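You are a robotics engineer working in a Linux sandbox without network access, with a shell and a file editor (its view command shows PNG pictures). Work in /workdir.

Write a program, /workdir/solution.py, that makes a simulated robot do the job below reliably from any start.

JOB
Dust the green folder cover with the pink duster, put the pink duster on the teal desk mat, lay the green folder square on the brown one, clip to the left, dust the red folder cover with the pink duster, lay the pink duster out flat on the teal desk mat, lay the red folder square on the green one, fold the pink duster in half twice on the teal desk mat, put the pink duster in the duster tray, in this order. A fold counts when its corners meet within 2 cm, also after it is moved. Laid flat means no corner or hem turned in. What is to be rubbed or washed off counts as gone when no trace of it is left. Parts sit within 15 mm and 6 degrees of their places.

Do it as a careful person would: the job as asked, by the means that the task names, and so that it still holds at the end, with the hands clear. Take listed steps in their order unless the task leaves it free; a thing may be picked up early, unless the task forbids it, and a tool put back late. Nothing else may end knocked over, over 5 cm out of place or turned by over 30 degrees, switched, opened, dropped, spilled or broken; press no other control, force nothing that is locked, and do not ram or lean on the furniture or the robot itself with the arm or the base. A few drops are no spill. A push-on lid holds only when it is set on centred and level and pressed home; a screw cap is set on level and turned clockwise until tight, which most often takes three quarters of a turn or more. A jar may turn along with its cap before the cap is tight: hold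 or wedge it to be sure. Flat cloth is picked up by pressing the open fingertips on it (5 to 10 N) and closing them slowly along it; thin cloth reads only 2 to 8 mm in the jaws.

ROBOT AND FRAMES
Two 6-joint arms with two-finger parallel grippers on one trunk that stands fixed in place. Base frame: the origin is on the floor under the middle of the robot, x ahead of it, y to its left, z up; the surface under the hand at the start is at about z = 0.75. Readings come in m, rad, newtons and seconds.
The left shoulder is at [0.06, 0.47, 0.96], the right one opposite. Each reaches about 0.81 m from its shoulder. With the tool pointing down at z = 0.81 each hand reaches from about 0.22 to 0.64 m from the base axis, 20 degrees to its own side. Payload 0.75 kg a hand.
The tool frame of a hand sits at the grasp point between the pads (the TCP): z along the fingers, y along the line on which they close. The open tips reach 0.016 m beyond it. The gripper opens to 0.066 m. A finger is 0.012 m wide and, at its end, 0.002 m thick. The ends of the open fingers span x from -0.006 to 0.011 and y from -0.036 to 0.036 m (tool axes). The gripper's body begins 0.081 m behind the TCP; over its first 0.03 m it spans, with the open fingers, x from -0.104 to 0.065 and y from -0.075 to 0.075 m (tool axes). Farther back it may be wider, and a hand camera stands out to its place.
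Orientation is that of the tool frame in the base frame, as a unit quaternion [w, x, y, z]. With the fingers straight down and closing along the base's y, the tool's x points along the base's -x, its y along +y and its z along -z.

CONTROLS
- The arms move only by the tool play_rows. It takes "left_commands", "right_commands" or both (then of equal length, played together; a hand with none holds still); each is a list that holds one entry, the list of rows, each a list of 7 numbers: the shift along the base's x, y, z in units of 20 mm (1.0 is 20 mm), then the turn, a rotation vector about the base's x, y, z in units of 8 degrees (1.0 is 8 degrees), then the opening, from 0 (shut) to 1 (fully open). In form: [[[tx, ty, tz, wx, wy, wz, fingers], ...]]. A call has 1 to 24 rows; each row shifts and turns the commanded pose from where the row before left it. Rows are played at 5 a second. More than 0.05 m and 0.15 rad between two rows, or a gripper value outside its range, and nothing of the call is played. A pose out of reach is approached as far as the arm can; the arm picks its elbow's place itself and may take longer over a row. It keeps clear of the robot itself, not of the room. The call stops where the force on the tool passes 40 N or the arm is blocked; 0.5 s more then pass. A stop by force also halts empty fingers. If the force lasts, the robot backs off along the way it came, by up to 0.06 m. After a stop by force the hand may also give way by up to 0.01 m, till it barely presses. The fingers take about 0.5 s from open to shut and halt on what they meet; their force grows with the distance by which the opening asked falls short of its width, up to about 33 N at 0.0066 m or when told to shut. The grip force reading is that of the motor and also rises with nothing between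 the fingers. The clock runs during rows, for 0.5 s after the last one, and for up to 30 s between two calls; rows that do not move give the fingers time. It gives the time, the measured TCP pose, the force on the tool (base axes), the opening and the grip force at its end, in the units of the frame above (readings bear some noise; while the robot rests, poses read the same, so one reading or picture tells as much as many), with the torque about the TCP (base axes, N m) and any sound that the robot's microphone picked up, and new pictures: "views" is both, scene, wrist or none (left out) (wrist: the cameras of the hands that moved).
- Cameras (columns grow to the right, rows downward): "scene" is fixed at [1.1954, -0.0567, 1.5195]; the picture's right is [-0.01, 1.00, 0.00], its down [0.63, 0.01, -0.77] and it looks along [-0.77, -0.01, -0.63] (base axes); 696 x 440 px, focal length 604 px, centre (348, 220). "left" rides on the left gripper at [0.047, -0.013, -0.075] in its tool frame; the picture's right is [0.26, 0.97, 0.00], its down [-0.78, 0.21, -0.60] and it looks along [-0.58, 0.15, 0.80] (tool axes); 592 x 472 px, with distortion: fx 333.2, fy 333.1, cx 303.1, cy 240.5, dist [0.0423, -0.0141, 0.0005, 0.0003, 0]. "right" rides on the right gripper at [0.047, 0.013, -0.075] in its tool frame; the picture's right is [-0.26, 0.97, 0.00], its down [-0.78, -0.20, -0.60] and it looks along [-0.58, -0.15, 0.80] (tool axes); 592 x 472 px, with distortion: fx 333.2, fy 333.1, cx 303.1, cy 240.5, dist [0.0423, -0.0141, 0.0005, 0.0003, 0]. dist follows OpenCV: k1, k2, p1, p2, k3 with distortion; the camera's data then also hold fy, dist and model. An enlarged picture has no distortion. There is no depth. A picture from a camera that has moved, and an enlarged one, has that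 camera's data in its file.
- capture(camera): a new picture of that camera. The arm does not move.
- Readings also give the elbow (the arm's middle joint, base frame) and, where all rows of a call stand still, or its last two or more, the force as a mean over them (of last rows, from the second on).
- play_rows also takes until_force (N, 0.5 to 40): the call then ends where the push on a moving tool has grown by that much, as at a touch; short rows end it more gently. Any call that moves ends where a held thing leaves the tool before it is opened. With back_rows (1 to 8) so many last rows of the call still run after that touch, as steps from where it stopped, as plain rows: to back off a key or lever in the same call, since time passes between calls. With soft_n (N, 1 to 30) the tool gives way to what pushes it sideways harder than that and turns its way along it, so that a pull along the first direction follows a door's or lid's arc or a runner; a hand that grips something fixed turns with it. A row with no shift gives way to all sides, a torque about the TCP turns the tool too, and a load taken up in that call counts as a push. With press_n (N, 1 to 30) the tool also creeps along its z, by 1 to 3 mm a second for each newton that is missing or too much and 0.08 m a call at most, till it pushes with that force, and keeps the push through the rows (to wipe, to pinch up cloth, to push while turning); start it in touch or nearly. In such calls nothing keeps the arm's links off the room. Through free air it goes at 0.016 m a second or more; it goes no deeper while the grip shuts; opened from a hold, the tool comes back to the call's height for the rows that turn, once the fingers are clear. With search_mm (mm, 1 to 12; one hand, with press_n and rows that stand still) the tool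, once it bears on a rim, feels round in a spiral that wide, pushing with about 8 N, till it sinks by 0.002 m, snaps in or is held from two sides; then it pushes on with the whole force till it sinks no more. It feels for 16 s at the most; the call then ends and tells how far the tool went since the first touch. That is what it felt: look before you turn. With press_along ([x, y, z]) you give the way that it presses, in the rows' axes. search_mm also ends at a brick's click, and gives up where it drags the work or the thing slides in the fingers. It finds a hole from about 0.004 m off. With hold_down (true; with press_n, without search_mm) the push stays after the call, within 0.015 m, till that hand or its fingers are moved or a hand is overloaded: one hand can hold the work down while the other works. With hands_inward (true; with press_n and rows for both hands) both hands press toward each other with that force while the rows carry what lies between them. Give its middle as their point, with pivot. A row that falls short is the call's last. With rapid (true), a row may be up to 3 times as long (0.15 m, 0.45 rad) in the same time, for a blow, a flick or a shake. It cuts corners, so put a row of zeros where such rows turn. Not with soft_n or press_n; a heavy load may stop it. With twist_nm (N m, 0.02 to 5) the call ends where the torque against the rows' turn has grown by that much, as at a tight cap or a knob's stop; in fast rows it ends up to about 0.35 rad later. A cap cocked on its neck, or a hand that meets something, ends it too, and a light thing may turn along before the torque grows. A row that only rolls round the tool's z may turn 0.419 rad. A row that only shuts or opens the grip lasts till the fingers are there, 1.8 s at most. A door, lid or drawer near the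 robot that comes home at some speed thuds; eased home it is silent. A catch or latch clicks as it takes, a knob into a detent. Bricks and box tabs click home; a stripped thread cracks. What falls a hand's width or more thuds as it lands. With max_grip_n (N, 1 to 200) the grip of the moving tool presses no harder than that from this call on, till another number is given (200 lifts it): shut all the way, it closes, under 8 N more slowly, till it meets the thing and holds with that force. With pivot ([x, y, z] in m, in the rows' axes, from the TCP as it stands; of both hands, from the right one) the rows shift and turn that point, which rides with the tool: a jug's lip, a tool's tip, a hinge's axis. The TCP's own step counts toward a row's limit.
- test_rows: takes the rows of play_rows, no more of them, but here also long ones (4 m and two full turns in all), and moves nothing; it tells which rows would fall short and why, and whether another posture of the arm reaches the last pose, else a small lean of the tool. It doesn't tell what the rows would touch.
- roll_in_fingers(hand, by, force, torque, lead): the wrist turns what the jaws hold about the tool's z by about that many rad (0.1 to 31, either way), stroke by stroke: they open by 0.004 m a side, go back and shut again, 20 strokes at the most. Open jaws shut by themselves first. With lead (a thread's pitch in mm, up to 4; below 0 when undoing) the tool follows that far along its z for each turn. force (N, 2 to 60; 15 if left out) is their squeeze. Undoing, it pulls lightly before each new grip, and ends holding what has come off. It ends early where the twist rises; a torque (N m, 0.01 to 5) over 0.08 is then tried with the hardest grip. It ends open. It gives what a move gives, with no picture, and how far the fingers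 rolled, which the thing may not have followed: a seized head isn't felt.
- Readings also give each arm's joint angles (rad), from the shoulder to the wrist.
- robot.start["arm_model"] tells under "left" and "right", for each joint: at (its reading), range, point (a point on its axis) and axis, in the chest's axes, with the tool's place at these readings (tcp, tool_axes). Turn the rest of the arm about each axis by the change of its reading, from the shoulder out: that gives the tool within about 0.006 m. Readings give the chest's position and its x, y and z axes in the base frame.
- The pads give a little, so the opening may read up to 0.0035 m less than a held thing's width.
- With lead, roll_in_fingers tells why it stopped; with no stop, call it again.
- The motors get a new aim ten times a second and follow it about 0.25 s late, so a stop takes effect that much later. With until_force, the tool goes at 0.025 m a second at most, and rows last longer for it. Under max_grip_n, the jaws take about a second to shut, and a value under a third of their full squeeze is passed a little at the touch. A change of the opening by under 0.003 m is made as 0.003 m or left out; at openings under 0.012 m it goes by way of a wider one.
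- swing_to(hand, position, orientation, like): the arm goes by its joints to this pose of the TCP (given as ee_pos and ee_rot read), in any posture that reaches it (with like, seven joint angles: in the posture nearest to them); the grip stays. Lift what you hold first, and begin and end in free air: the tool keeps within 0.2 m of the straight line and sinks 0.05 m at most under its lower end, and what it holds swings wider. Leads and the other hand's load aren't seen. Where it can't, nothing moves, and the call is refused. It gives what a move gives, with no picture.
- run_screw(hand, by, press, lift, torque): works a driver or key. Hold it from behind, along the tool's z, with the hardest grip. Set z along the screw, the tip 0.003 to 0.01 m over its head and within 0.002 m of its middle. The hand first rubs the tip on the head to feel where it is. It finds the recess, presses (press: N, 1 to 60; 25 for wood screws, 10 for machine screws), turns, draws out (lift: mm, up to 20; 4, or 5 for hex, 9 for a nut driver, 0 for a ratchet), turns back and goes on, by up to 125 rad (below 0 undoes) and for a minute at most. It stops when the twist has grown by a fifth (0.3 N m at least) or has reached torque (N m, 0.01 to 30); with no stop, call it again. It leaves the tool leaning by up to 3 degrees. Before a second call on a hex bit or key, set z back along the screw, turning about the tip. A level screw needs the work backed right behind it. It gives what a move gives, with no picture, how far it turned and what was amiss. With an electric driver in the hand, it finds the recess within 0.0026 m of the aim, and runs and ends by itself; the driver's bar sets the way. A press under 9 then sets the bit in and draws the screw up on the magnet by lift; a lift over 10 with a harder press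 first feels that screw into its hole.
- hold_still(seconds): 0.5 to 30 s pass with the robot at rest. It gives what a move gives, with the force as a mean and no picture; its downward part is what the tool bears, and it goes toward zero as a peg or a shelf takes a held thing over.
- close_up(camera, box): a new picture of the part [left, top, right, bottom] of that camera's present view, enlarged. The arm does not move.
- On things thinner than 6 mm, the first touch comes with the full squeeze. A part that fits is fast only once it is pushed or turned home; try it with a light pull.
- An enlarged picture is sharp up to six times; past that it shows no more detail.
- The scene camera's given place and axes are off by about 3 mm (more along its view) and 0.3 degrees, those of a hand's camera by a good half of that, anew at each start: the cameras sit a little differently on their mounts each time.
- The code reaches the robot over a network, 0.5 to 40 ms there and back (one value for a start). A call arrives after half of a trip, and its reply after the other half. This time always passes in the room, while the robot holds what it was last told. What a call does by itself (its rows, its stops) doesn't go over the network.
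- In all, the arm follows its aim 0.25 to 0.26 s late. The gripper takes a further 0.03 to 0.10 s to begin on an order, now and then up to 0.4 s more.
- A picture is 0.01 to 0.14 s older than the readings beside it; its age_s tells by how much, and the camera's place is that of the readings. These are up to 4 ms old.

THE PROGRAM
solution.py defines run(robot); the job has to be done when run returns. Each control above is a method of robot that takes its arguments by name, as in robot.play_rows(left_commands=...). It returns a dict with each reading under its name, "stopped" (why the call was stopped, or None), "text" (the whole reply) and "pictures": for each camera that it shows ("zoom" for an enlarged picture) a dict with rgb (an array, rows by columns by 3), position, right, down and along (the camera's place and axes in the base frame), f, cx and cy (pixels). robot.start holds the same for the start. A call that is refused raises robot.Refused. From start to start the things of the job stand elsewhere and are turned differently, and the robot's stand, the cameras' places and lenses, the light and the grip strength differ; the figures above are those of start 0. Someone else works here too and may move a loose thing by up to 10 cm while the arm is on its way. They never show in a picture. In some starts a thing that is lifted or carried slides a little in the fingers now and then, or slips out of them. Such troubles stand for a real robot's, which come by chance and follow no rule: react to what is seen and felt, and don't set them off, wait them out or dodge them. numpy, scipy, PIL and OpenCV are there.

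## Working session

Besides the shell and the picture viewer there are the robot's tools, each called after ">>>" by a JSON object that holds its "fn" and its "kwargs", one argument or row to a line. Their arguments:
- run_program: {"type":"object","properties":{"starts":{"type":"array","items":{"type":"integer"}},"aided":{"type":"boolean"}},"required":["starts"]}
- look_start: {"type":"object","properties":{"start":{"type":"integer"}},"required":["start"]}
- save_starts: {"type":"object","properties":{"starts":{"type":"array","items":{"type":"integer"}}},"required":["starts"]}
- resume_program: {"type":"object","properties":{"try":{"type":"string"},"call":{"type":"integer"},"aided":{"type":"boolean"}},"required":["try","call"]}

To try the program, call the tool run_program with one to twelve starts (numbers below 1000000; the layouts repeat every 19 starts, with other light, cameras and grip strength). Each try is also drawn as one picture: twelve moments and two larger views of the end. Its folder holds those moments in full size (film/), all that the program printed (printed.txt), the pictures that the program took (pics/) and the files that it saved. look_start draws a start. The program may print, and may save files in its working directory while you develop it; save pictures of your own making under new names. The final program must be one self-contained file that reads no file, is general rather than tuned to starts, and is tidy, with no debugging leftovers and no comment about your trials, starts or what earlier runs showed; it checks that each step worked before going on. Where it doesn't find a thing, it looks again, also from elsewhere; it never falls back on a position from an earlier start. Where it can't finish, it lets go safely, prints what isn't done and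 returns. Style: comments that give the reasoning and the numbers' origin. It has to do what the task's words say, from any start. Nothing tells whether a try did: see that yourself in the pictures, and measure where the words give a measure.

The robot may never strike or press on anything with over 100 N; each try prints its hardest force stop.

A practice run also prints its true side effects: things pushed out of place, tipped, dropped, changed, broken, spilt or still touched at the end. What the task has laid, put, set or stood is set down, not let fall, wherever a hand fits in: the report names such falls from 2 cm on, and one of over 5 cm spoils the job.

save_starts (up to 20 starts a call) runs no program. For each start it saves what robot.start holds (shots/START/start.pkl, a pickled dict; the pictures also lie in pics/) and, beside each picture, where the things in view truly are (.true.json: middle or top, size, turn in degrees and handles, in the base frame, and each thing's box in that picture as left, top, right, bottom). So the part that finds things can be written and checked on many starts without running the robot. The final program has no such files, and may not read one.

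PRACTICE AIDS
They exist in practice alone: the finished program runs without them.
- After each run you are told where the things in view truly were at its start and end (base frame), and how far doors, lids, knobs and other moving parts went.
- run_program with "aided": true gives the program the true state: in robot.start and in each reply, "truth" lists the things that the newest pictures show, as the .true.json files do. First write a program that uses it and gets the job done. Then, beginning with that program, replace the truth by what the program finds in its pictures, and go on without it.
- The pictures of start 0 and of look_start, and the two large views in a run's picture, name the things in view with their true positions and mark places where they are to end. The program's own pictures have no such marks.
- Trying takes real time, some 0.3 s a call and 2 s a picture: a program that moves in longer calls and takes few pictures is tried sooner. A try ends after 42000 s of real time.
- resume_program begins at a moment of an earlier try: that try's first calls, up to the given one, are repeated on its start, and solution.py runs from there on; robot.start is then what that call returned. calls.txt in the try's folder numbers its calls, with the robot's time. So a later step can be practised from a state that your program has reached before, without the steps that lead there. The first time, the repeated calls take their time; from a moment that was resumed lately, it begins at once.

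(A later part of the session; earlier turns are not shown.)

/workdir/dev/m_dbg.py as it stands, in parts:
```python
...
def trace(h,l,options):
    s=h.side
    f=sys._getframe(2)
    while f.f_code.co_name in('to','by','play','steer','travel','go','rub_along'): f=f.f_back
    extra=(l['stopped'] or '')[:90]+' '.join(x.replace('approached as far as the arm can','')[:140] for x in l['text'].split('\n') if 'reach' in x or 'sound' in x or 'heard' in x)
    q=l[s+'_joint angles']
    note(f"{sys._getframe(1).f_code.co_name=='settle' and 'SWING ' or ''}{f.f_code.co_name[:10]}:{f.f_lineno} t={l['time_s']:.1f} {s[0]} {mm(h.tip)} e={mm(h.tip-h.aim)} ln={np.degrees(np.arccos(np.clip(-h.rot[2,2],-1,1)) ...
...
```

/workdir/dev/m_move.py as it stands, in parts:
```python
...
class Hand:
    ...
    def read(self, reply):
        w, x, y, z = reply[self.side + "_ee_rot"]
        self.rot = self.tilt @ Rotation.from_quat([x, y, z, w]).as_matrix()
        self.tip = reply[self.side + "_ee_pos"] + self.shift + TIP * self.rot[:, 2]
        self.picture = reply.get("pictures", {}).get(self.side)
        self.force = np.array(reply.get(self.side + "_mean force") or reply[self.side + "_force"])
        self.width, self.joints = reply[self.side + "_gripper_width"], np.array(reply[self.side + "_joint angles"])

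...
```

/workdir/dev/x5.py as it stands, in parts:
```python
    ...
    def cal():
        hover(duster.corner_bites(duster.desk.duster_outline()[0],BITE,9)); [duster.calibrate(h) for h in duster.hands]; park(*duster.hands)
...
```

>>> {"fn": "run_program", "kwargs": {
  "starts": [3003,2016,3005,3006,3007,2021,3011,3012,2026,3015,3017,2030],
  "aided": true
}}

```text
start 3003: the program ran to its end; ended at 406 s after 351 calls; force stops 0; side effects: none; picture: runs/018_start3003/film.png
truly, at the start (base frame, m): pink duster middle [0.489, -0.089, 0.759], its own corners [[0.357, 0.059, 0.758], [0.351, -0.233, 0.757], [0.62, -0.237, 0.757], [0.625, 0.041, 0.757]], 98% lying open; green folder cover middle [0.44, 0.258, 0.812], turned to -0.0 degrees (shut 0.0, open 182.0); teal desk mat top [0.489, -0.089, 0.754], turned -91.0 degrees; green folder middle [0.444, 0.271, 0.806], turned -86.0 degrees; red folder cover middle [0.439, 0.286, 0.798], turned to -0.0 degrees (shut 0.0, open 182.0); red folder middle [0.443, 0.299, 0.792], turned -87.0 degrees; teal desk mat middle [0.489, -0.089, 0.752], turned -91.0 degrees; duster tray middle [0.444, 0.284, 0.767], turned -87.0 degrees
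truly, at the end (base frame, m): pink duster middle [0.42, 0.297, 0.766], its own corners [[0.336, 0.25, 0.76], [0.354, 0.226, 0.759], [0.352, 0.24, 0.758], [0.342, 0.248, 0.773]], 28% lying open; green folder cover middle [0.481, -0.434, 0.791], turned to -0.0 degrees (shut 0.0, open 182.0); teal desk mat top [0.519, -0.075, 0.754], turned -89.0 degrees; green folder middle [0.486, -0.421, 0.785], turned -89.0 degrees; red folder cover middle [0.48, -0.435, 0.805], turned to -0.0 degrees (shut 0.0, open 182.0); red folder middle [0.485, -0.421, 0.799], turned -89.0 degrees; dust tray top [0.44, 0.286, 0.754], turned -92.0 degrees; duster tray middle [0.44, 0.286, 0.767], turned -92.0 degrees
truly, parts that move: green folder cover turns from 0 (shut) to 182 (open) degrees: -0 at the start, -0 to -0 on the way, -0 at the end; red folder cover turns from 0 (shut) to 182 (open) degrees: -0 at the start, -0 to -0 on the way, -0 at the end; brown folder cover turns from 0 (shut) to 182 (open) degrees: -0 at the start, -0 to -0 on the way, -0 at the end; grey folder cover turns from 0 (shut) to 182 (open) degrees: -0 at the start, -0 to -0 on the way, -0 at the end; stationery drawer slides from 0 (shut) to 270 (open) mm: 0 at the start, 0 to 0 on the way, 0 at the end; cleaning drawer slides from 0 (shut) to 270 (open) mm: 0 at the start, 0 to 0 on the way, 0 at the end; black-spined folder cover turns from 0 (shut) to 182 (open) degrees: -0 at the start, -0 to -0 on the way, -0 at the end
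Done.

start 2016: the program ran to its end; ended at 371 s after 274 calls; force stops 0; side effects: none; picture: runs/018_start2016/film.png
truly, at the start (base frame, m): pink duster middle [0.48, -0.085, 0.759], its own corners [[0.346, 0.06, 0.758], [0.345, -0.232, 0.757], [0.614, -0.231, 0.757], [0.614, 0.047, 0.757]], 98% lying open; green folder cover middle [0.458, 0.258, 0.812], turned to -0.0 degrees (shut 0.0, open 182.0); teal desk mat top [0.48, -0.085, 0.754], turned -90.0 degrees; green folder middle [0.463, 0.272, 0.806], turned -89.0 degrees; red folder cover middle [0.458, 0.286, 0.798], turned to -0.0 degrees (shut 0.0, open 182.0); red folder middle [0.463, 0.3, 0.792], turned -90.0 degrees; teal desk mat middle [0.48, -0.085, 0.752], turned -90.0 degrees; stationery drawer middle [0.414, 0.0, 0.637], slid to 0.0 (shut 0.0, open 0.27); duster tray middle [0.463, 0.284, 0.767], turned -90.0 degrees
truly, at the end (base frame, m): pink duster middle [0.414, 0.298, 0.767], its own corners [[0.339, 0.233, 0.767], [0.352, 0.228, 0.761], [0.35, 0.235, 0.757], [0.34, 0.243, 0.773]], 28% lying open; green folder cover middle [0.472, -0.441, 0.791], turned to -0.0 degrees (shut 0.0, open 182.0); teal desk mat top [0.48, -0.085, 0.754], turned -90.0 degrees; green folder middle [0.477, -0.427, 0.785], turned -89.0 degrees; red folder cover middle [0.473, -0.441, 0.805], turned to -0.0 degrees (shut 0.0, open 182.0); red folder middle [0.477, -0.428, 0.799], turned -88.0 degrees; dust tray top [0.464, 0.284, 0.754], turned -92.0 degrees; grey folder cover middle [0.475, -0.439, 0.763], turned to -0.0 degrees (shut 0.0, open 182.0); brown folder middle [0.48, -0.425, 0.771], turned -89.0 degrees; grey folder middle [0.48, -0.425, 0.757], turned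 -90.0 degrees
truly, parts that move: green folder cover turns from 0 (shut) to 182 (open) degrees: -0 at the start, -0 to 0.2 on the way, -0 at the end; red folder cover turns from 0 (shut) to 182 (open) degrees: -0 at the start, -0 to 0.9 on the way, -0 at the end; stationery drawer slides from 0 (shut) to 270 (open) mm: 0 at the start, 0 to 0 on the way, 0 at the end; brown folder cover turns from 0 (shut) to 182 (open) degrees: -0 at the start, -0 to -0 on the way, -0 at the end; grey folder cover turns from 0 (shut) to 182 (open) degrees: -0 at the start, -0 to -0 on the way, -0 at the end; cleaning drawer slides from 0 (shut) to 270 (open) mm: 0 at the start, 0 to 0 on the way, 0 at the end; black-spined folder cover turns from 0 (shut) to 182 (open) degrees: -0 at the start, -0 to -0 on the way, -0 at the end; yellow folder cover turns from 0 (shut) to 182 (open) degrees: -0 at the start, -0 to -0 on the way, -0 at the end
Done.

start 3005: the program ran to its end; ended at 290 s after 252 calls; force stops 1, the hardest at 50 N; side effects: none; picture: runs/018_start3005/film.png
truly, at the start (base frame, m): pink duster middle [0.441, -0.138, 0.759], its own corners [[0.302, 0.002, 0.758], [0.312, -0.29, 0.757], [0.581, -0.279, 0.757], [0.57, -0.001, 0.757]], 98% lying open; green folder cover middle [0.432, 0.202, 0.812], turned to -0.0 degrees (shut 0.0, open 182.0); teal desk mat top [0.441, -0.138, 0.754], turned -88.0 degrees; green folder middle [0.436, 0.216, 0.806], turned -85.0 degrees; red folder cover middle [0.431, 0.23, 0.798], turned to -0.0 degrees (shut 0.0, open 182.0); red folder middle [0.434, 0.244, 0.792], turned -86.0 degrees; teal desk mat middle [0.441, -0.138, 0.752], turned -88.0 degrees
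truly, at the end (base frame, m): pink duster middle [0.394, 0.235, 0.767], its own corners [[0.325, 0.177, 0.772], [0.327, 0.162, 0.763], [0.323, 0.164, 0.757], [0.329, 0.192, 0.776]], 27% lying open; teal desk mat top [0.441, -0.138, 0.754], turned -88.0 degrees; green folder middle [0.435, -0.476, 0.785], turned -89.0 degrees; red folder cover middle [0.433, -0.494, 0.805], turned to -0.0 degrees (shut 0.0, open 182.0); red folder middle [0.438, -0.481, 0.799], turned -90.0 degrees; dust tray top [0.437, 0.22, 0.754], turned -88.0 degrees; duster tray middle [0.437, 0.22, 0.767], turned -88.0 degrees; teal desk mat middle [0.441, -0.138, 0.752], turned -88.0 degrees; brown folder middle [0.43, -0.475, 0.771], turned -89.0 degrees
truly, parts that move: green folder cover turns from 0 (shut) to 182 (open) degrees: -0 at the start, -0 to 1.1 on the way, -0 at the end; red folder cover turns from 0 (shut) to 182 (open) degrees: -0 at the start, -0 to 0.9 on the way, -0 at the end; brown folder cover turns from 0 (shut) to 182 (open) degrees: -0 at the start, -0 to -0 on the way, -0 at the end; grey folder cover turns from 0 (shut) to 182 (open) degrees: -0 at the start, -0 to -0 on the way, -0 at the end; stationery drawer slides from 0 (shut) to 270 (open) mm: 0 at the start, 0 to 0 on the way, 0 at the end
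Could not fold the duster twice: stopped in row 2 (right hand): the force on the tool passed its limit at 50 N (the readings are from after the stop); the commanded pose is now the measured one
Done.

start 3006: the program ran to its end; ended at 375 s after 324 calls; force stops 0; side effects: none; picture: runs/018_start3006/film.png
truly, at the start (base frame, m): pink duster middle [0.43, -0.185, 0.759], its own corners [[0.296, -0.04, 0.758], [0.295, -0.332, 0.757], [0.564, -0.33, 0.757], [0.564, -0.052, 0.757]], 98% lying open; green folder cover middle [0.381, 0.138, 0.812], turned to -0.0 degrees (shut 0.0, open 182.0); teal desk mat top [0.43, -0.185, 0.754], turned -90.0 degrees; green folder middle [0.386, 0.152, 0.806], turned -92.0 degrees; red folder cover middle [0.382, 0.166, 0.798], turned to -0.0 degrees (shut 0.0, open 182.0); red folder middle [0.387, 0.18, 0.792], turned -93.0 degrees; teal desk mat middle [0.43, -0.185, 0.752], turned -90.0 degrees; duster tray middle [0.387, 0.164, 0.767], turned -93.0 degrees
truly, at the end (base frame, m): pink duster middle [0.38, 0.19, 0.767], its own corners [[0.304, 0.124, 0.765], [0.32, 0.12, 0.762], [0.319, 0.128, 0.758], [0.303, 0.135, 0.778]], 27% lying open; teal desk mat top [0.43, -0.185, 0.754], turned -90.0 degrees; green folder middle [0.422, -0.526, 0.785], turned -89.0 degrees; red folder cover middle [0.422, -0.538, 0.805], turned to -0.0 degrees (shut 0.0, open 182.0); red folder middle [0.427, -0.524, 0.799], turned -89.0 degrees; dust tray top [0.387, 0.17, 0.754], turned -96.0 degrees; duster tray middle [0.387, 0.17, 0.767], turned -96.0 degrees; teal desk mat middle [0.43, -0.185, 0.752], turned -90.0 degrees
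truly, parts that move: green folder cover turns from 0 (shut) to 182 (open) degrees: -0 at the start, -0 to 1.1 on the way, -0 at the end; red folder cover turns from 0 (shut) to 182 (open) degrees: -0 at the start, -0 to 1.2 on the way, -0 at the end; stationery drawer slides from 0 (shut) to 270 (open) mm: 0 at the start, 0 to 0 on the way, 0 at the end; brown folder cover turns from 0 (shut) to 182 (open) degrees: -0 at the start, -0 to -0 on the way, -0 at the end; grey folder cover turns from 0 (shut) to 182 (open) degrees: -0 at the start, -0 to -0 on the way, -0 at the end; black-spined folder cover turns from 0 (shut) to 182 (open) degrees: -0 at the start, -0 to -0 on the way, -0 at the end
Done.

start 3007: the program ran to its end; ended at 426 s after 373 calls; force stops 3, the hardest at 43 N; side effects: none; picture: runs/018_start3007/film.png
truly, at the start (base frame, m): pink duster middle [0.47, -0.14, 0.759], its own corners [[0.334, 0.003, 0.758], [0.337, -0.288, 0.757], [0.606, -0.283, 0.757], [0.602, -0.005, 0.757]], 99% lying open; green folder cover middle [0.395, 0.174, 0.812], turned to -0.0 degrees (shut 0.0, open 182.0); teal desk mat top [0.47, -0.14, 0.754], turned -89.0 degrees; green folder middle [0.399, 0.188, 0.806], turned -90.0 degrees; red folder cover middle [0.395, 0.202, 0.798], turned to -0.0 degrees (shut 0.0, open 182.0); red folder middle [0.4, 0.216, 0.792], turned -91.0 degrees; duster tray middle [0.4, 0.2, 0.767], turned -91.0 degrees; teal desk mat middle [0.47, -0.14, 0.752], turned -89.0 degrees; index card middle [0.66, 0.27, 0.751], turned -87.0 degrees
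truly, at the end (base frame, m): pink duster middle [0.393, 0.243, 0.766], its own corners [[0.321, 0.179, 0.765], [0.335, 0.167, 0.761], [0.33, 0.173, 0.76], [0.323, 0.192, 0.772]], 27% lying open; green folder cover middle [0.416, -0.488, 0.791], turned to -0.0 degrees (shut 0.0, open 182.0); teal desk mat top [0.47, -0.14, 0.754], turned -89.0 degrees; green folder middle [0.421, -0.475, 0.785], turned -91.0 degrees; red folder cover middle [0.41, -0.49, 0.805], turned to -0.0 degrees (shut 0.0, open 182.0); red folder middle [0.415, -0.476, 0.799], turned -92.0 degrees; dust tray top [0.402, 0.218, 0.754], turned -94.0 degrees; duster tray middle [0.402, 0.218, 0.767], turned -94.0 degrees; teal desk mat middle [0.47, -0.14, 0.752], turned -89.0 degrees; brown folder middle [0.431, -0.475, 0.771], turned -89.0 degrees; grey folder middle [0.43, -0.475, 0.757], turned -90.0 degrees; brown folder cover middle [0.426, -0.489, 0.777], turned to -0.0 degrees (shut 0.0, open 182.0)
truly, parts that move: green folder cover turns from 0 (shut) to 182 (open) degrees: -0 at the start, -0 to -0 on the way, -0 at the end; red folder cover turns from 0 (shut) to 182 (open) degrees: -0 at the start, -0 to 0.5 on the way, -0 at the end; brown folder cover turns from 0 (shut) to 182 (open) degrees: -0 at the start, -0 to -0 on the way, -0 at the end; grey folder cover turns from 0 (shut) to 182 (open) degrees: -0 at the start, -0 to -0 on the way, -0 at the end
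soft stopped in row 1 (right hand): the force on the tool passed its limit at 43 N (the readings are from after the stop); the commanded pose is now the measured one
soft stopped in row 3 (right hand): the force on the tool passed its limit at 40 N (the readings are from after the stop); the commanded pose is now the measured one
soft stopped in row 3 (right hand): the force on the tool passed its limit at 40 N (the readings are from after the stop); the commanded pose is now the measured one
Done.

start 2021: the program ran to its end; ended at 423 s after 330 calls; force stops 1, the hardest at 40 N; side effects: none; picture: runs/018_start2021/film.png
truly, at the start (base frame, m): pink duster middle [0.48, -0.085, 0.759], its own corners [[0.346, 0.06, 0.758], [0.345, -0.232, 0.757], [0.614, -0.231, 0.757], [0.614, 0.047, 0.757]], 98% lying open; green folder cover middle [0.454, 0.238, 0.812], turned to -0.0 degrees (shut 0.0, open 182.0); teal desk mat top [0.48, -0.085, 0.754], turned -90.0 degrees; green folder middle [0.458, 0.252, 0.806], turned -89.0 degrees; red folder cover middle [0.454, 0.266, 0.798], turned to -0.0 degrees (shut 0.0, open 182.0); red folder middle [0.458, 0.28, 0.792], turned -90.0 degrees; teal desk mat middle [0.48, -0.085, 0.752], turned -90.0 degrees; stationery drawer middle [0.414, 0.0, 0.637], slid to 0.0 (shut 0.0, open 0.27)
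truly, at the end (base frame, m): pink duster middle [0.416, 0.29, 0.767], its own corners [[0.346, 0.221, 0.761], [0.363, 0.214, 0.76], [0.357, 0.228, 0.757], [0.349, 0.221, 0.771]], 28% lying open; green folder cover middle [0.482, -0.437, 0.791], turned to -0.0 degrees (shut 0.0, open 182.0); teal desk mat top [0.48, -0.086, 0.754], turned -90.0 degrees; green folder middle [0.486, -0.424, 0.785], turned -90.0 degrees; red folder cover middle [0.479, -0.438, 0.805], turned to -0.0 degrees (shut 0.0, open 182.0); red folder middle [0.484, -0.425, 0.799], turned -91.0 degrees; dust tray top [0.458, 0.263, 0.754], turned -91.0 degrees; brown folder cover middle [0.476, -0.439, 0.777], turned to -0.0 degrees (shut 0.0, open 182.0); grey folder cover middle [0.475, -0.439, 0.763], turned to -0.0 degrees (shut 0.0, open 182.0); brown folder middle [0.48, -0.425, 0.771], turned -89.0 degrees; grey folder middle [0.48, -0.425, 0.757], turned -90.0 degrees
truly, parts that move: green folder cover turns from 0 (shut) to 182 (open) degrees: -0 at the start, -0 to 1.4 on the way, -0 at the end; red folder cover turns from 0 (shut) to 182 (open) degrees: -0 at the start, -0 to 0.3 on the way, -0 at the end; stationery drawer slides from 0 (shut) to 270 (open) mm: 0 at the start, 0 to 0 on the way, 0 at the end; brown folder cover turns from 0 (shut) to 182 (open) degrees: -0 at the start, -0 to -0 on the way, -0 at the end; grey folder cover turns from 0 (shut) to 182 (open) degrees: -0 at the start, -0 to -0 on the way, -0 at the end; cleaning drawer slides from 0 (shut) to 270 (open) mm: 0 at the start, 0 to 0 on the way, 0 at the end; black-spined folder cover turns from 0 (shut) to 182 (open) degrees: -0 at the start, -0 to -0 on the way, -0 at the end
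soft stopped in row 2 (right hand): the force on the tool passed its limit at 40 N (the readings are from after the stop); the commanded pose is now the measured one
Done.

start 3011: the program ran to its end; ended at 348 s after 286 calls; force stops 0; side effects: none; picture: runs/018_start3011/film.png
truly, at the start (base frame, m): pink duster middle [0.449, -0.194, 0.759], its own corners [[0.31, -0.054, 0.758], [0.319, -0.345, 0.757], [0.588, -0.335, 0.757], [0.578, -0.057, 0.757]], 98% lying open; green folder cover middle [0.447, 0.15, 0.812], turned to -0.0 degrees (shut 0.0, open 182.0); teal desk mat top [0.449, -0.194, 0.754], turned -88.0 degrees; green folder middle [0.451, 0.164, 0.806], turned -85.0 degrees; red folder cover middle [0.445, 0.178, 0.798], turned to -0.0 degrees (shut 0.0, open 182.0); red folder middle [0.448, 0.192, 0.792], turned -86.0 degrees; teal desk mat middle [0.449, -0.194, 0.752], turned -88.0 degrees; index card middle [0.66, 0.22, 0.751], turned -87.0 degrees
truly, at the end (base frame, m): pink duster middle [0.402, 0.179, 0.767], its own corners [[0.332, 0.114, 0.769], [0.342, 0.106, 0.76], [0.338, 0.114, 0.758], [0.336, 0.118, 0.776]], 27% lying open; teal desk mat top [0.449, -0.195, 0.754], turned -88.0 degrees; green folder middle [0.43, -0.532, 0.785], turned -89.0 degrees; red folder cover middle [0.431, -0.549, 0.805], turned to -0.0 degrees (shut 0.0, open 182.0); red folder middle [0.435, -0.536, 0.799], turned -88.0 degrees; dust tray top [0.45, 0.169, 0.754], turned -88.0 degrees; teal desk mat middle [0.449, -0.195, 0.752], turned -88.0 degrees; duster tray middle [0.45, 0.169, 0.767], turned -88.0 degrees
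truly, parts that move: green folder cover turns from 0 (shut) to 182 (open) degrees: -0 at the start, -0 to 0.7 on the way, -0 at the end; red folder cover turns from 0 (shut) to 182 (open) degrees: -0 at the start, -0 to 2.8 on the way, -0 at the end; brown folder cover turns from 0 (shut) to 182 (open) degrees: -0 at the start, -0 to -0 on the way, -0 at the end; grey folder cover turns from 0 (shut) to 182 (open) degrees: -0 at the start, -0 to -0 on the way, -0 at the end
Done.

start 3012: the program ran to its end; ended at 310 s after 259 calls; force stops 0; side effects: none; picture: runs/018_start3012/film.png
truly, at the start (base frame, m): pink duster middle [0.444, -0.244, 0.759], its own corners [[0.304, -0.104, 0.758], [0.316, -0.396, 0.757], [0.585, -0.383, 0.757], [0.572, -0.105, 0.757]], 99% lying open; green folder cover middle [0.381, 0.088, 0.812], turned to -0.0 degrees (shut 0.0, open 182.0); teal desk mat top [0.444, -0.243, 0.754], turned -88.0 degrees; green folder middle [0.385, 0.102, 0.806], turned -89.0 degrees; red folder cover middle [0.381, 0.116, 0.798], turned to -0.0 degrees (shut 0.0, open 182.0); red folder middle [0.385, 0.13, 0.792], turned -90.0 degrees; teal desk mat middle [0.444, -0.243, 0.752], turned -88.0 degrees; duster tray middle [0.385, 0.114, 0.767], turned -90.0 degrees
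truly, at the end (base frame, m): pink duster middle [0.349, 0.136, 0.767], its own corners [[0.273, 0.078, 0.765], [0.288, 0.065, 0.757], [0.283, 0.084, 0.759], [0.275, 0.079, 0.772]], 27% lying open; teal desk mat top [0.444, -0.244, 0.754], turned -87.0 degrees; green folder middle [0.431, -0.574, 0.785], turned -89.0 degrees; red folder cover middle [0.429, -0.587, 0.805], turned to -0.0 degrees (shut 0.0, open 182.0); red folder middle [0.433, -0.573, 0.799], turned -88.0 degrees; dust tray top [0.385, 0.117, 0.754], turned -93.0 degrees; duster tray middle [0.385, 0.117, 0.767], turned -93.0 degrees; teal desk mat middle [0.444, -0.244, 0.752], turned -87.0 degrees; stationery drawer middle [0.364, -0.15, 0.637], slid to 0.0 (shut 0.0, open 0.27)
truly, parts that move: green folder cover turns from 0 (shut) to 182 (open) degrees: -0 at the start, -0 to 1.6 on the way, -0 at the end; red folder cover turns from 0 (shut) to 182 (open) degrees: -0 at the start, -0 to 1.3 on the way, -0 at the end; brown folder cover turns from 0 (shut) to 182 (open) degrees: -0 at the start, -0 to -0 on the way, -0 at the end; grey folder cover turns from 0 (shut) to 182 (open) degrees: -0 at the start, -0 to -0 on the way, -0 at the end; black-spined folder cover turns from 0 (shut) to 182 (open) degrees: -0 at the start, -0 to -0 on the way, -0 at the end; stationery drawer slides from 0 (shut) to 270 (open) mm: 0 at the start, 0 to 0 on the way, 0 at the end
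Done.

start 2026: the program ran to its end; ended at 335 s after 274 calls; force stops 0; side effects: none; picture: runs/018_start2026/film.png
truly, at the start (base frame, m): pink duster middle [0.484, -0.095, 0.759], its own corners [[0.355, 0.055, 0.758], [0.344, -0.237, 0.757], [0.613, -0.245, 0.757], [0.622, 0.033, 0.757]], 99% lying open; green folder cover middle [0.477, 0.244, 0.812], turned to -0.0 degrees (shut 0.0, open 182.0); teal desk mat top [0.484, -0.095, 0.754], turned -92.0 degrees; green folder middle [0.481, 0.257, 0.806], turned -88.0 degrees; red folder cover middle [0.476, 0.272, 0.798], turned to -0.0 degrees (shut 0.0, open 182.0); red folder middle [0.481, 0.285, 0.792], turned -89.0 degrees; teal desk mat middle [0.484, -0.095, 0.752], turned -92.0 degrees; duster tray middle [0.481, 0.27, 0.767], turned -89.0 degrees; stationery drawer middle [0.414, 0.0, 0.637], slid to 0.0 (shut 0.0, open 0.27)
truly, at the end (base frame, m): pink duster middle [0.436, 0.28, 0.767], its own corners [[0.37, 0.212, 0.77], [0.367, 0.21, 0.762], [0.366, 0.216, 0.757], [0.373, 0.22, 0.776]], 26% lying open; green folder cover middle [0.476, -0.445, 0.791], turned to -0.0 degrees (shut 0.0, open 182.0); teal desk mat top [0.484, -0.096, 0.754], turned -92.0 degrees; green folder middle [0.481, -0.431, 0.785], turned -89.0 degrees; red folder cover middle [0.478, -0.449, 0.805], turned to -0.0 degrees (shut 0.0, open 182.0); red folder middle [0.482, -0.436, 0.799], turned -89.0 degrees; dust tray top [0.484, 0.264, 0.754], turned -90.0 degrees; duster tray middle [0.484, 0.264, 0.767], turned -90.0 degrees
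truly, parts that move: green folder cover turns from 0 (shut) to 182 (open) degrees: -0 at the start, -0 to 1 on the way, -0 at the end; red folder cover turns from 0 (shut) to 182 (open) degrees: -0 at the start, -0 to 0.9 on the way, -0 at the end; stationery drawer slides from 0 (shut) to 270 (open) mm: 0 at the start, 0 to 0 on the way, 0 at the end; brown folder cover turns from 0 (shut) to 182 (open) degrees: -0 at the start, -0 to -0 on the way, -0 at the end; grey folder cover turns from 0 (shut) to 182 (open) degrees: -0 at the start, -0 to -0 on the way, -0 at the end
Done.

start 3015: the program ran to its end; ended at 463 s after 346 calls; force stops 0; side effects: none; picture: runs/018_start3015/film.png
truly, at the start (base frame, m): pink duster middle [0.555, -0.09, 0.759], its own corners [[0.417, 0.052, 0.758], [0.425, -0.24, 0.757], [0.694, -0.231, 0.757], [0.685, 0.047, 0.757]], 98% lying open; green folder cover middle [0.494, 0.242, 0.812], turned to -0.0 degrees (shut 0.0, open 182.0); teal desk mat top [0.556, -0.089, 0.754], turned -88.0 degrees; green folder middle [0.499, 0.256, 0.806], turned -90.0 degrees; red folder cover middle [0.494, 0.27, 0.798], turned to -0.0 degrees (shut 0.0, open 182.0); red folder middle [0.499, 0.284, 0.792], turned -91.0 degrees; duster tray middle [0.499, 0.268, 0.767], turned -91.0 degrees; teal desk mat middle [0.556, -0.089, 0.752], turned -88.0 degrees
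truly, at the end (base frame, m): pink duster middle [0.495, -0.112, 0.767], its own corners [[0.459, -0.208, 0.763], [0.467, -0.192, 0.762], [0.462, -0.193, 0.757], [0.453, -0.194, 0.778]], 28% lying open; green folder cover middle [0.524, -0.443, 0.791], turned to -0.0 degrees (shut 0.0, open 182.0); teal desk mat top [0.556, -0.089, 0.754], turned -88.0 degrees; green folder middle [0.528, -0.429, 0.785], turned -89.0 degrees; red folder cover middle [0.52, -0.445, 0.805], turned to -0.0 degrees (shut 0.0, open 182.0); red folder middle [0.525, -0.432, 0.799], turned -91.0 degrees; dust tray top [0.499, 0.266, 0.754], turned -93.0 degrees; duster tray middle [0.499, 0.266, 0.767], turned -93.0 degrees
truly, parts that move: green folder cover turns from 0 (shut) to 182 (open) degrees: -0 at the start, -0 to -0 on the way, -0 at the end; red folder cover turns from 0 (shut) to 182 (open) degrees: -0 at the start, -0 to 2.5 on the way, -0 at the end; brown folder cover turns from 0 (shut) to 182 (open) degrees: -0 at the start, -0 to -0 on the way, -0 at the end; grey folder cover turns from 0 (shut) to 182 (open) degrees: -0 at the start, -0 to -0 on the way, -0 at the end; stationery drawer slides from 0 (shut) to 270 (open) mm: 0 at the start, 0 to 0 on the way, 0 at the end; cleaning drawer slides from 0 (shut) to 270 (open) mm: 0 at the start, 0 to 0 on the way, 0 at the end; black-spined folder cover turns from 0 (shut) to 182 (open) degrees: -0 at the start, -0 to -0 on the way, -0 at the end
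Could not put the duster in the tray: the folded duster is not where it was laid
Could not put the duster in the tray: the folded duster is not where it was laid
Could not put the duster in the tray: the folded duster is not where it was laid
Could not put the duster in the tray: the folded duster is not where it was laid
Not done: put the duster in the tray.

start 3017: the program ran to its end; ended at 382 s after 316 calls; force stops 0; side effects: none; picture: runs/018_start3017/film.png
truly, at the start (base frame, m): pink duster middle [0.48, -0.135, 0.759], its own corners [[0.346, 0.01, 0.758], [0.345, -0.282, 0.757], [0.614, -0.281, 0.757], [0.614, -0.003, 0.757]], 98% lying open; green folder cover middle [0.435, 0.212, 0.812], turned to -0.0 degrees (shut 0.0, open 182.0); teal desk mat top [0.48, -0.135, 0.754], turned -90.0 degrees; green folder middle [0.439, 0.226, 0.806], turned -88.0 degrees; red folder cover middle [0.434, 0.24, 0.798], turned to -0.0 degrees (shut 0.0, open 182.0); red folder middle [0.438, 0.254, 0.792], turned -89.0 degrees; teal desk mat middle [0.48, -0.135, 0.752], turned -90.0 degrees; duster tray middle [0.439, 0.238, 0.767], turned -89.0 degrees
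truly, at the end (base frame, m): pink duster middle [0.401, 0.24, 0.767], its own corners [[0.339, 0.161, 0.769], [0.342, 0.168, 0.761], [0.338, 0.174, 0.757], [0.341, 0.175, 0.775]], 27% lying open; teal desk mat top [0.48, -0.135, 0.754], turned -90.0 degrees; green folder middle [0.492, -0.48, 0.785], turned -88.0 degrees; red folder cover middle [0.492, -0.496, 0.805], turned to -0.0 degrees (shut 0.0, open 182.0); red folder middle [0.496, -0.482, 0.799], turned -88.0 degrees; dust tray top [0.441, 0.225, 0.754], turned -90.0 degrees; duster tray middle [0.441, 0.225, 0.767], turned -90.0 degrees; teal desk mat middle [0.48, -0.135, 0.752], turned -90.0 degrees
truly, parts that move: green folder cover turns from 0 (shut) to 182 (open) degrees: -0 at the start, -0 to 1.1 on the way, -0 at the end; red folder cover turns from 0 (shut) to 182 (open) degrees: -0 at the start, -0 to 1.2 on the way, -0 at the end; stationery drawer slides from 0 (shut) to 270 (open) mm: 0 at the start, 0 to 0 on the way, 0 at the end; brown folder cover turns from 0 (shut) to 182 (open) degrees: -0 at the start, -0 to -0 on the way, -0 at the end; grey folder cover turns from 0 (shut) to 182 (open) degrees: -0 at the start, -0 to -0 on the way, -0 at the end
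Done.

start 2030: the program ran to its end; ended at 425 s after 357 calls; force stops 0; side effects: none; picture: runs/018_start2030/film.png
truly, at the start (base frame, m): pink duster middle [0.479, -0.088, 0.759], its own corners [[0.344, 0.056, 0.758], [0.346, -0.236, 0.757], [0.615, -0.231, 0.757], [0.612, 0.047, 0.757]], 100% lying open; green folder cover middle [0.419, 0.259, 0.812], turned to -0.0 degrees (shut 0.0, open 182.0); teal desk mat top [0.479, -0.087, 0.754], turned -89.0 degrees; green folder middle [0.424, 0.273, 0.806], turned -89.0 degrees; red folder cover middle [0.419, 0.287, 0.798], turned to -0.0 degrees (shut 0.0, open 182.0); red folder middle [0.424, 0.301, 0.792], turned -90.0 degrees; duster tray middle [0.424, 0.285, 0.767], turned -90.0 degrees; teal desk mat middle [0.479, -0.087, 0.752], turned -89.0 degrees; index card middle [0.66, 0.32, 0.751], turned -87.0 degrees
truly, at the end (base frame, m): pink duster middle [0.378, 0.309, 0.769], its own corners [[0.308, 0.233, 0.76], [0.315, 0.247, 0.76], [0.318, 0.255, 0.757], [0.31, 0.248, 0.775]], 26% lying open; green folder cover middle [0.426, -0.44, 0.791], turned to -0.0 degrees (shut 0.0, open 182.0); teal desk mat top [0.479, -0.088, 0.754], turned -89.0 degrees; green folder middle [0.431, -0.427, 0.785], turned -89.0 degrees; red folder cover middle [0.42, -0.444, 0.805], turned to -0.0 degrees (shut 0.0, open 182.0); red folder middle [0.424, -0.431, 0.799], turned -88.0 degrees; dust tray top [0.426, 0.268, 0.754], turned -92.0 degrees; duster tray middle [0.426, 0.268, 0.767], turned -92.0 degrees; brown folder middle [0.431, -0.425, 0.771], turned -89.0 degrees; brown folder cover middle [0.426, -0.439, 0.777], turned to -0.0 degrees (shut 0.0, open 182.0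); grey folder middle [0.43, -0.425, 0.757], turned -90.0 degrees; teal desk mat middle [0.479, -0.088, 0.752], turned -89.0 degrees
truly, parts that move: green folder cover turns from 0 (shut) to 182 (open) degrees: -0 at the start, -0 to 1.3 on the way, -0 at the end; red folder cover turns from 0 (shut) to 182 (open) degrees: -0 at the start, -0 to 1.1 on the way, -0 at the end; brown folder cover turns from 0 (shut) to 182 (open) degrees: -0 at the start, -0 to -0 on the way, -0 at the end; grey folder cover turns from 0 (shut) to 182 (open) degrees: -0 at the start, -0 to -0 on the way, -0 at the end
Done.
```

```bash
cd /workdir
cat > dev/foldsum.py <<'E'
import re,glob,sys,numpy as np
# corners relative to bottom-right (c2) in the strip's axes (ahead, across) for each stage
for f in sorted(glob.glob(f'runs/{sys.argv[1]}_*/trace.txt')):
    t=open(f).read(); L=t.split('### fold the duster twice')
    if len(L)<2: continue
    v=re.search(r'# variant (.*)',t); a=re.findall(r'across \[\s*(\S+)\s+(\S+)\s*\] corner \[(.*)\]',t)
    R=np.eye(2); ref=None
    if a: c=np.array(a[0][:2],float); R=np.array([[c[1],-c[0]],c]); ref=np.array(a[0][2].split(),float)
    print(f[14:18],v and v[1],'yaw',round(np.degrees(np.arctan2(R[0,1],R[0,0]))))
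    for l in '\n'.join(L[1:]).split('\n'):
        m=re.match(r'## (\w+) (\[\[.*\]\])',l)
        if m and m[1] in sys.argv[2].split(','):
            o=np.array([[int(x) for x in r.split()] for r in re.findall(r'\[([-\d ]+)\]',m[2])])
            g=max(np.linalg.norm((a-b)[:2]) for a in o for b in o); Q=np.eye(2) if m[1] in('end','in','wall') else R
            r=lambda d:'%3d %3d'%tuple(np.round(Q@d[:2]))
            if g>100: print(f"  {m[1]:8} L top-bot {r(o[0]-o[3])} R top-bot {r(o[1]-o[2])}")
            else: print(f"  {m[1]:8} c1 {r(o[1]-o[2])} c0 {r(o[0]-o[2])} c3 {r(o[3]-o[2])} gap {g:2.0f} z",*(o[[1,0,3],2]-o[2,2]),'' if ref is None or Q is not R else ' c2 '+r(o[2,:2]-ref))
        elif len(sys.argv)>3 and re.match(sys.argv[3],l) or 'Failed:' in l or 'Blocked:' in l: print('    ',l[:44])
E
python dev/foldsum.py 018 inspect,patted,end '# seen|# hem'
```

```text
2016 2 (0 -0.001) (-0.006 -0.005) yaw 20
     # hem 1.3 0.94
  inspect  c1  -2  -5 c0 -14  -1 c3 -15  10 gap 19 z 5 11 18  c2   1  -1
     # seen [-16 -5] across [-0.338  0.941] corne
  patted   c1  -3  -1 c0 -15   2 c3 -16  13 gap 21 z 5 11 17  c2   1  -3
  patted   c1   3  -4 c0 -11   1 c3 -14  12 gap 23 z 4 8 14  c2   0  -2
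  inspect  c1   3  -4 c0 -11   1 c3 -14  12 gap 23 z 4 8 14  c2   0  -2
     # seen [-14 0] across [-0.338  0.941] corner
  end      c1   2  -7 c0 -11  -2 c3 -10   8 gap 19 z 4 10 16 
2021 7 (-0.005 -0.007) (-0.011 -0.013) yaw 18
     # hem 2.3 0.94
  inspect  c1  -2 -12 c0 -16  -5 c3 -13  -4 gap 17 z 4 6 17  c2   2   5
     # seen [-19 -1] across [-0.31   0.951] corne
  patted   c1  -1  -9 c0 -16  -2 c3 -13   0 gap 17 z 4 6 17  c2   4   6
  patted   c1   2 -10 c0 -12  -2 c3 -10   0 gap 16 z 3 3 13  c2   5   6
  inspect  c1   2 -10 c0 -12  -2 c3 -10   0 gap 16 z 3 3 13  c2   5   6
     # seen None across [-0.31   0.951] corner [3
  end      c1   6 -14 c0 -11  -7 c3  -8  -7 gap 18 z 3 4 14 
2026 12 (-0.005 -0.007) (-0.006 -0.005) yaw 15
     # hem 2.3 0.94
  inspect  c1  -4  -5 c0  -6  -3 c3  -3   4 gap  9 z 5 13 19  c2   1  -3
     # seen [-7 -8] across [-0.264  0.964] corner
  patted   c1  -2  -4 c0  -4   0 c3  -4   6 gap 10 z 6 15 22  c2   2   0
  patted   c1   1  -5 c0  -1  -1 c3  -2   6 gap 11 z 5 14 20  c2   3  -1
  inspect  c1   1  -5 c0  -1  -1 c3  -2   6 gap 11 z 5 14 20  c2   3  -1
     # seen [-5 -4] across [-0.264  0.964] corner
  end      c1   1  -6 c0   4  -4 c3   7   4 gap 12 z 5 13 19 
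2030 16 (-0.005 -0.007) (-0.011 -0.013) yaw 19
     # hem 2.3 0.93
  inspect  c1  -6  -4 c0 -13 -22 c3  -6 -15 gap 25 z 5 5 18  c2   3   0
     # seen [-13 -25] across [-0.322  0.947] corn
  patted   c1  -7  -1 c0 -14 -14 c3  -9  -5 gap 20 z 5 3 19  c2  10   3
  patted   c1  -5  -3 c0 -10 -18 c3  -6  -9 gap 20 z 4 3 18  c2  10   3
  inspect  c1  -5  -3 c0 -10 -18 c3  -6  -9 gap 20 z 4 3 18  c2  10   3
     # seen [-5 -16] across [-0.322  0.947] corne
  end      c1  -3  -8 c0 -10 -22 c3  -8  -7 gap 24 z 3 3 18 
3003 1 (0.005 0.005) (-0.006 -0.005) yaw 17
     # hem 1.8 0.94
  inspect  c1  -3 -10 c0 -23  10 c3 -18  11 gap 28 z 4 3 14  c2  -5   3
     # seen [-29 17] across [-0.296  0.955] corne
  patted   c1  -3 -10 c0 -23  10 c3 -18  11 gap 28 z 4 3 14  c2  -5   3
  patted   c1  -2 -11 c0 -24   8 c3 -20  10 gap 29 z 4 3 13  c2  30   4
  inspect  c1  -2 -11 c0 -24   8 c3 -20  10 gap 29 z 4 3 13  c2  30   4
     # seen [-3 11] across [-0.296  0.955] corner
  end      c1   2 -14 c0 -16  10 c3 -10   8 gap 30 z 1 2 15 
3005 3 (-0.005 -0.007) (-0.006 -0.005) yaw 12
     <run_path>.Blocked: stopped in row 2 (right 
     # hem 0.3 0.94
  inspect  c1   1   1 c0  -3   6 c3   0  17 gap 17 z 5 13 18  c2   0 -12
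     # seen [-8 -10] across [-0.202  0.979] corne
  patted   c1   1  -4 c0  -5  -2 c3  -2  11 gap 15 z 14 22 30  c2   5   2
  patted   c1   1  -4 c0  -1  -1 c3  -3  12 gap 17 z 11 20 27  c2   5   1
  inspect  c1   1  -4 c0  -1  -1 c3  -3  12 gap 17 z 11 20 27  c2   5   1
     # seen [-2 -5] across [-0.202  0.979] corner
  end      c1   4  -2 c0   2  13 c3   6  28 gap 30 z 6 15 19 
3006 4 (0.005 0.005) (-0.011 -0.013) yaw 3
     # hem 0.8 0.95
  inspect  c1  -4  -2 c0 -22   0 c3 -22  12 gap 25 z 5 6 19  c2   1  -4
     # seen [-25 -6] across [-0.06   0.998] corne
  patted   c1  -6   2 c0 -23   4 c3 -22  16 gap 27 z 5 6 20  c2   1  -4
  patted   c1  -1   0 c0 -17   4 c3 -20  17 gap 26 z 6 5 19  c2   1  -4
  inspect  c1  -1   0 c0 -17   4 c3 -20  17 gap 26 z 6 5 19  c2   1  -4
     # seen [-21 -2] across [-0.06   0.998] corne
  end      c1   1  -8 c0 -15  -4 c3 -16   7 gap 23 z 4 7 20 
3007 5 (0 -0.001) (-0.011 -0.013) yaw 11
     # hem 4.8 0.95
  inspect  c1   0  -1 c0 -17   9 c3 -12  16 gap 21 z 6 8 16  c2   1 -10
     # seen [-18 -11] across [-0.19   0.982] corn
  patted   c1  -1  -1 c0 -17   8 c3 -14  16 gap 21 z 6 10 19  c2   4  -7
  patted   c1  -2  -1 c0 -16   9 c3 -14  16 gap 21 z 6 10 17  c2   5  -9
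  inspect  c1  -2  -1 c0 -16   9 c3 -14  16 gap 21 z 6 10 17  c2   5  -9
     # seen [-13 -9] across [-0.19   0.982] corne
  end      c1   5  -6 c0  -9   6 c3  -7  19 gap 28 z 1 5 12 
3011 9 (0.005 0.005) (-0.006 -0.005) yaw 3
     # hem 1.3 0.95
  inspect  c1   0  -6 c0  -8  -8 c3  -3  -2 gap 11 z 4 13 21  c2  -3   2
     # seen [-13 -7] across [-0.048  0.999] corne
  patted   c1   0  -4 c0  -8  -4 c3  -4   2 gap  9 z 5 12 20  c2  -3   2
  patted   c1   1  -6 c0  -6  -3 c3  -4   3 gap 10 z 4 14 20  c2  -3   2
  inspect  c1   1  -6 c0  -6  -3 c3  -4   3 gap 10 z 4 14 20  c2  -3   2
     # seen [-11 -5] across [-0.048  0.999] corne
  end      c1   4  -8 c0  -6   0 c3  -2   4 gap 13 z 2 11 18 
3012 10 (0 -0.001) (-0.006 -0.005) yaw 3
     # hem 7.3 0.93
  inspect  c1  -1  -9 c0 -17  -1 c3 -15   1 gap 18 z 4 8 17  c2   1  -3
     # seen [-21 -4] across [-0.06   0.998] corne
  patted   c1   4  -4 c0 -16   2 c3 -14   4 gap 21 z 4 7 17  c2   1  -3
  patted   c1   4  -4 c0 -13   4 c3 -13   5 gap 19 z 3 6 13  c2   3  -4
  inspect  c1   4  -4 c0 -13   4 c3 -13   5 gap 19 z 3 6 13  c2   3  -4
     # seen [-15 0] across [-0.06   0.998] corner
  end      c1   5 -19 c0 -10  -6 c3  -8  -5 gap 20 z -2 6 13 
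3015 13 (0.005 0.005) (-0.011 -0.013) yaw 19
     # hem -2.2 0.91
  inspect  c1   1   3 c0 -11 -10 c3  -9   3 gap 17 z 5 7 22  c2  -1  -7
     # seen [-14 -20] across [-0.323  0.946] corn
  patted   c1   2   3 c0 -10 -10 c3 -10   4 gap 17 z 5 6 22  c2  -1  -4
  patted   c1   5  -1 c0  -8 -13 c3  -9   2 gap 18 z 5 6 21  c2   0  -4
  inspect  c1   5  -1 c0  -8 -13 c3  -9   2 gap 18 z 5 6 21  c2   0  -4
     # seen [-10 -17] across [-0.323  0.946] corn
     <run_path>.Failed: the folded duster is not 
     <run_path>.Failed: the folded duster is not 
     <run_path>.Failed: the folded duster is not 
     <run_path>.Failed: the folded duster is not 
3017 15 (0 -0.001) (-0.011 -0.013) yaw 13
     # hem 1.3 0.93
  inspect  c1  -3  -3 c0  -6 -15 c3  -6  -5 gap 16 z 5 11 18  c2   0  -8
     # seen [-9 -25] across [-0.218  0.976] corne
  patted   c1   1   0 c0  -7  -5 c3  -6   3 gap  9 z 6 11 18  c2   1  -7
  patted   c1   2  -1 c0  -6  -7 c3  -4   4 gap 11 z 6 12 18  c2   1  -7
  inspect  c1   2  -1 c0  -6  -7 c3  -4   4 gap 11 z 6 12 18  c2   1  -7
     # seen [-6 -14] across [-0.218  0.976] corne
  end      c1   4  -6 c0   1 -13 c3   3   1 gap 14 z 4 12 18 
```

```bash
cd /workdir && cat > tmp/f2.py <<'E'
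import re,glob,sys,numpy as np
def arr(s): return np.array([[int(x) for x in r.split()] for r in re.findall(r'\[([-\d ]+)\]',s)],float)
for f in sorted(glob.glob(f'runs/{sys.argv[1]}_*/trace.txt')):
    t=open(f).read(); a=re.findall(r'across \[\s*(\S+)\s+(\S+)\s*\] corner \[(.*)\]',t)
    if not a: continue
    c=np.array(a[0][:2],float); R=np.array([[c[1],-c[0],0],[*c,0],[0,0,1]]); bias=arr(re.search(r'# bias (.*)',t)[1])[0]
    s=t[t.rindex('## fold1'):]; out=[]; cal=[]
    for l in s.split('\n'):
        m=re.match(r'\w+:\d+ t=\S+ r (\[.*?\]) e=(\[.*?\]) ln=(\d+) F=(\[.*?\]) w=(\S+)',l)
        if m: tip=arr(m[1])[0]-bias; ln=m[3]; w=m[5]
        if l.startswith('# cal'): cal.append(l[12:].replace(' ',',').replace(',,',',').replace('[,','['))
        m=re.match(r'## (down|shut|lifted|over2|placed|inspect) (\[\[.*\]\])',l)
        if m:
            o=arr(m[2]); r=lambda d:'%4d%4d%4d'%tuple(np.round(R@d))
            if m[1]=='inspect': out.append(f"rel   c0{r(o[0]-ptip)} c3{r(o[3]-ptip)} c2{r(o[2]-ptip)}"); break
            ptip=tip
            if m[1] in sys.argv[2]: out.append(f"{m[1]:5.5} c0{r(o[0]-tip)} c3{r(o[3]-tip)} z{tip[2]:.0f}"+(f" ln{ln} w{w}" if m[1]=='lifted' else ''))
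    print(f[14:18],' | '.join(out)); 
    if len(sys.argv)>3: print('      ',*cal[:3])
E
python tmp/f2.py 018 down,lifted,placed c
```

```text
2016 down  c0 -66   0   4 c3 -64  14  -3 z763 | lifte c0 -59  21   3 c3 -51  32  -6 z784 ln19 w4.2 | place c0 -70 -14   9 c3 -66  -7  10 z778 | rel   c0 -72 -19 -10 c3 -72  -8  -3 c2 -57 -18 -21
       65,[2,0,0],[-0.1,0.,-0.9] 19,[0,0,1],[0.,-0.8,0.4] 95,[0,0,0],[0.8,0.1,0.9]
2021 down  c0 -65   1   0 c3 -61  15  -7 z765 | lifte c0 -57  18  13 c3 -49  28  14 z780 ln23 w4.2 | place c0 -67  -2   9 c3 -58  -3  16 z777 | rel   c0 -69  -6 -14 c3 -66  -5  -3 c2 -53  -1 -20
       60,[1,-2,0],[-0.4,-0.4,-0.3] 19,[0,1,1],[1.,0.7,1.3] 96,[-3,3,0],[0.3,0.2,0.5]
2026 down  c0 -70   3   1 c3 -67  14  -7 z765 | lifte c0 -65  17   4 c3 -58  24   4 z787 ln23 w4.4 | place c0 -63 -20   3 c3 -58 -13   6 z778 | rel   c0 -65 -23  -8 c3 -62 -16  -2 c2 -59 -20 -21
       69,[0,-2,-2],[-0.6,0.7,0.2] 18,[0,0,5],[0.2,-2.1,-0.,] 97,[2,1,1],[1.2,-1.,-0.2]
2030 down  c0 -72   8   0 c3 -63  15  -7 z764 | lifte c0 -64  16  15 c3 -51  26   9 z781 ln22 w4.2 | place c0 -61 -26   9 c3 -50 -19  12 z779 | rel   c0 -63 -30 -17 c3 -56 -23  -4 c2 -50  -8 -22
       67,[0,-2,-1],[-0.7,1.9,0.9] 15,[0,0,1],[0.9,-5.9,-2.4] 96,[3,1,0],[1.5,-2.5,-1.,]
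3003 down  c0 -69  -1   4 c3 -62  13  -4 z762 | lifte c0 -59  13  18 c3 -50  17  19 z780 ln22 w4.3 | place c0 -81  -6   9 c3 -67  -8  14 z779 | rel   c0 -88  -5 -19 c3 -83  -5  -8 c2 -65 -15 -22
       60,[0,4,1],[1.1,-2.9,-3.,] 17,[0,0,-2],[-1.8,5.1,5.3] 82,[0,-6,0],[-0.4,3.4,2.9]
3005 down  c0 -69   6   3 c3 -63  17  -7 z765 | lifte c0 -54  33   2 c3 -50  36  -3 z785 ln17 w4.6 | place c0 -60 -21   1 c3 -55 -10   4 z777 | rel   c0 -61 -23  -6 c3 -58 -11  -1 c2 -58 -29 -19
       69,[1,-3,0],[-0.6,-0.2,1.,] 16,[0,1,0],[0.5,0.8,-0.2] 97,[-1,2,0],[-0.2,0.3,-0.8]
3006 down  c0 -67   7   2 c3 -61  17  -6 z763 | lifte c0 -54  22   8 c3 -42  40  -1 z789 ln17 w4.7 | place c0 -73 -14   2 c3 -63   2  25 z779 | rel   c0 -74 -16 -16 c3 -74  -4  -3 c2 -52 -16 -22
       100,[-1,0,0],[-0.3,-2.2,-1.1] 15,[0,0,0],[-0.,,4.1,0.8] 99,[0,1,-2],[-0.2,1.4,1.1]
3007 down  c0 -72   0   1 c3 -66  13  -5 z764 | lifte c0 -56  18  10 c3 -51  30   6 z786 ln17 w4.6 | place c0 -66  -6   1 c3 -59   0  14 z776 | rel   c0 -68  -7  -9 c3 -63  -1  -1 c2 -51 -17 -17
       59,[0,-2,1],[-1.7,-0.4,0.9] 17,[0,1,0],[4.2,1.2,0.3] 96,[0,2,0],[0.6,0.5,-0.2]
3011 down  c0 -72  -2   0 c3 -68  15  -7 z766 | lifte c0 -60  29   0 c3 -49  38   1 z784 ln17 w4.3 | place c0 -73 -15  11 c3 -65  -9  16 z779 | rel   c0 -76 -20  -9 c3 -71 -15  -1 c2 -68 -13 -22
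       95,[0,1,-2],[1.5,-0.3,-1.1] 16,[0,-1,-1],[-1.5,0.1,0.1] 102,[0,2,0],[-0.4,-0.1,0.9]
3012 down  c0 -67   2  -1 c3 -67  12  -8 z765 | lifte c0 -60  23  11 c3 -48  37   0 z787 ln17 w4.2 | place c0 -73 -13  14 c3 -65 -13  24 z779 | rel   c0 -77 -19 -14 c3 -75 -18  -5 c2 -60 -18 -22
       95,[2,4,-3],[0.1,-1.,-0.2] 16,[-2,0,0],[-0.3,0.9,-0.3] 101,[-2,2,1],[-0.5,0.5,0.1]
3015 down  c0 -69  10   0 c3 -63  18  -7 z765 | lifte c0 -60  15  10 c3 -40  29 -15 z779 ln29 w4.9 | place c0 -66 -27  -4 c3 -37  -2  27 z778 | rel   c0 -67 -29 -14 c3 -65 -16   1 c2 -56 -19 -21
       65,[-2,6,0],[1.7,0.6,0.8] 15,[0,0,-1],[-1.8,1.1,-0.1] 93,[0,-2,1],[-1.9,-0.8,-1.3]
3017 down  c0 -66   4   0 c3 -68  12  -5 z766 | lifte c0 -62  21   8 c3 -56  25  14 z784 ln17 w4.4 | place c0 -64 -24   9 c3 -56 -15  10 z778 | rel   c0 -64 -29 -10 c3 -64 -19  -3 c2 -57 -14 -21
       96,[0,-3,-1],[0.,0.7,0.5] 17,[0,0,3],[0.3,-1.,-0.2] 101,[0,3,1],[-0.,-0.4,-0.5]
```

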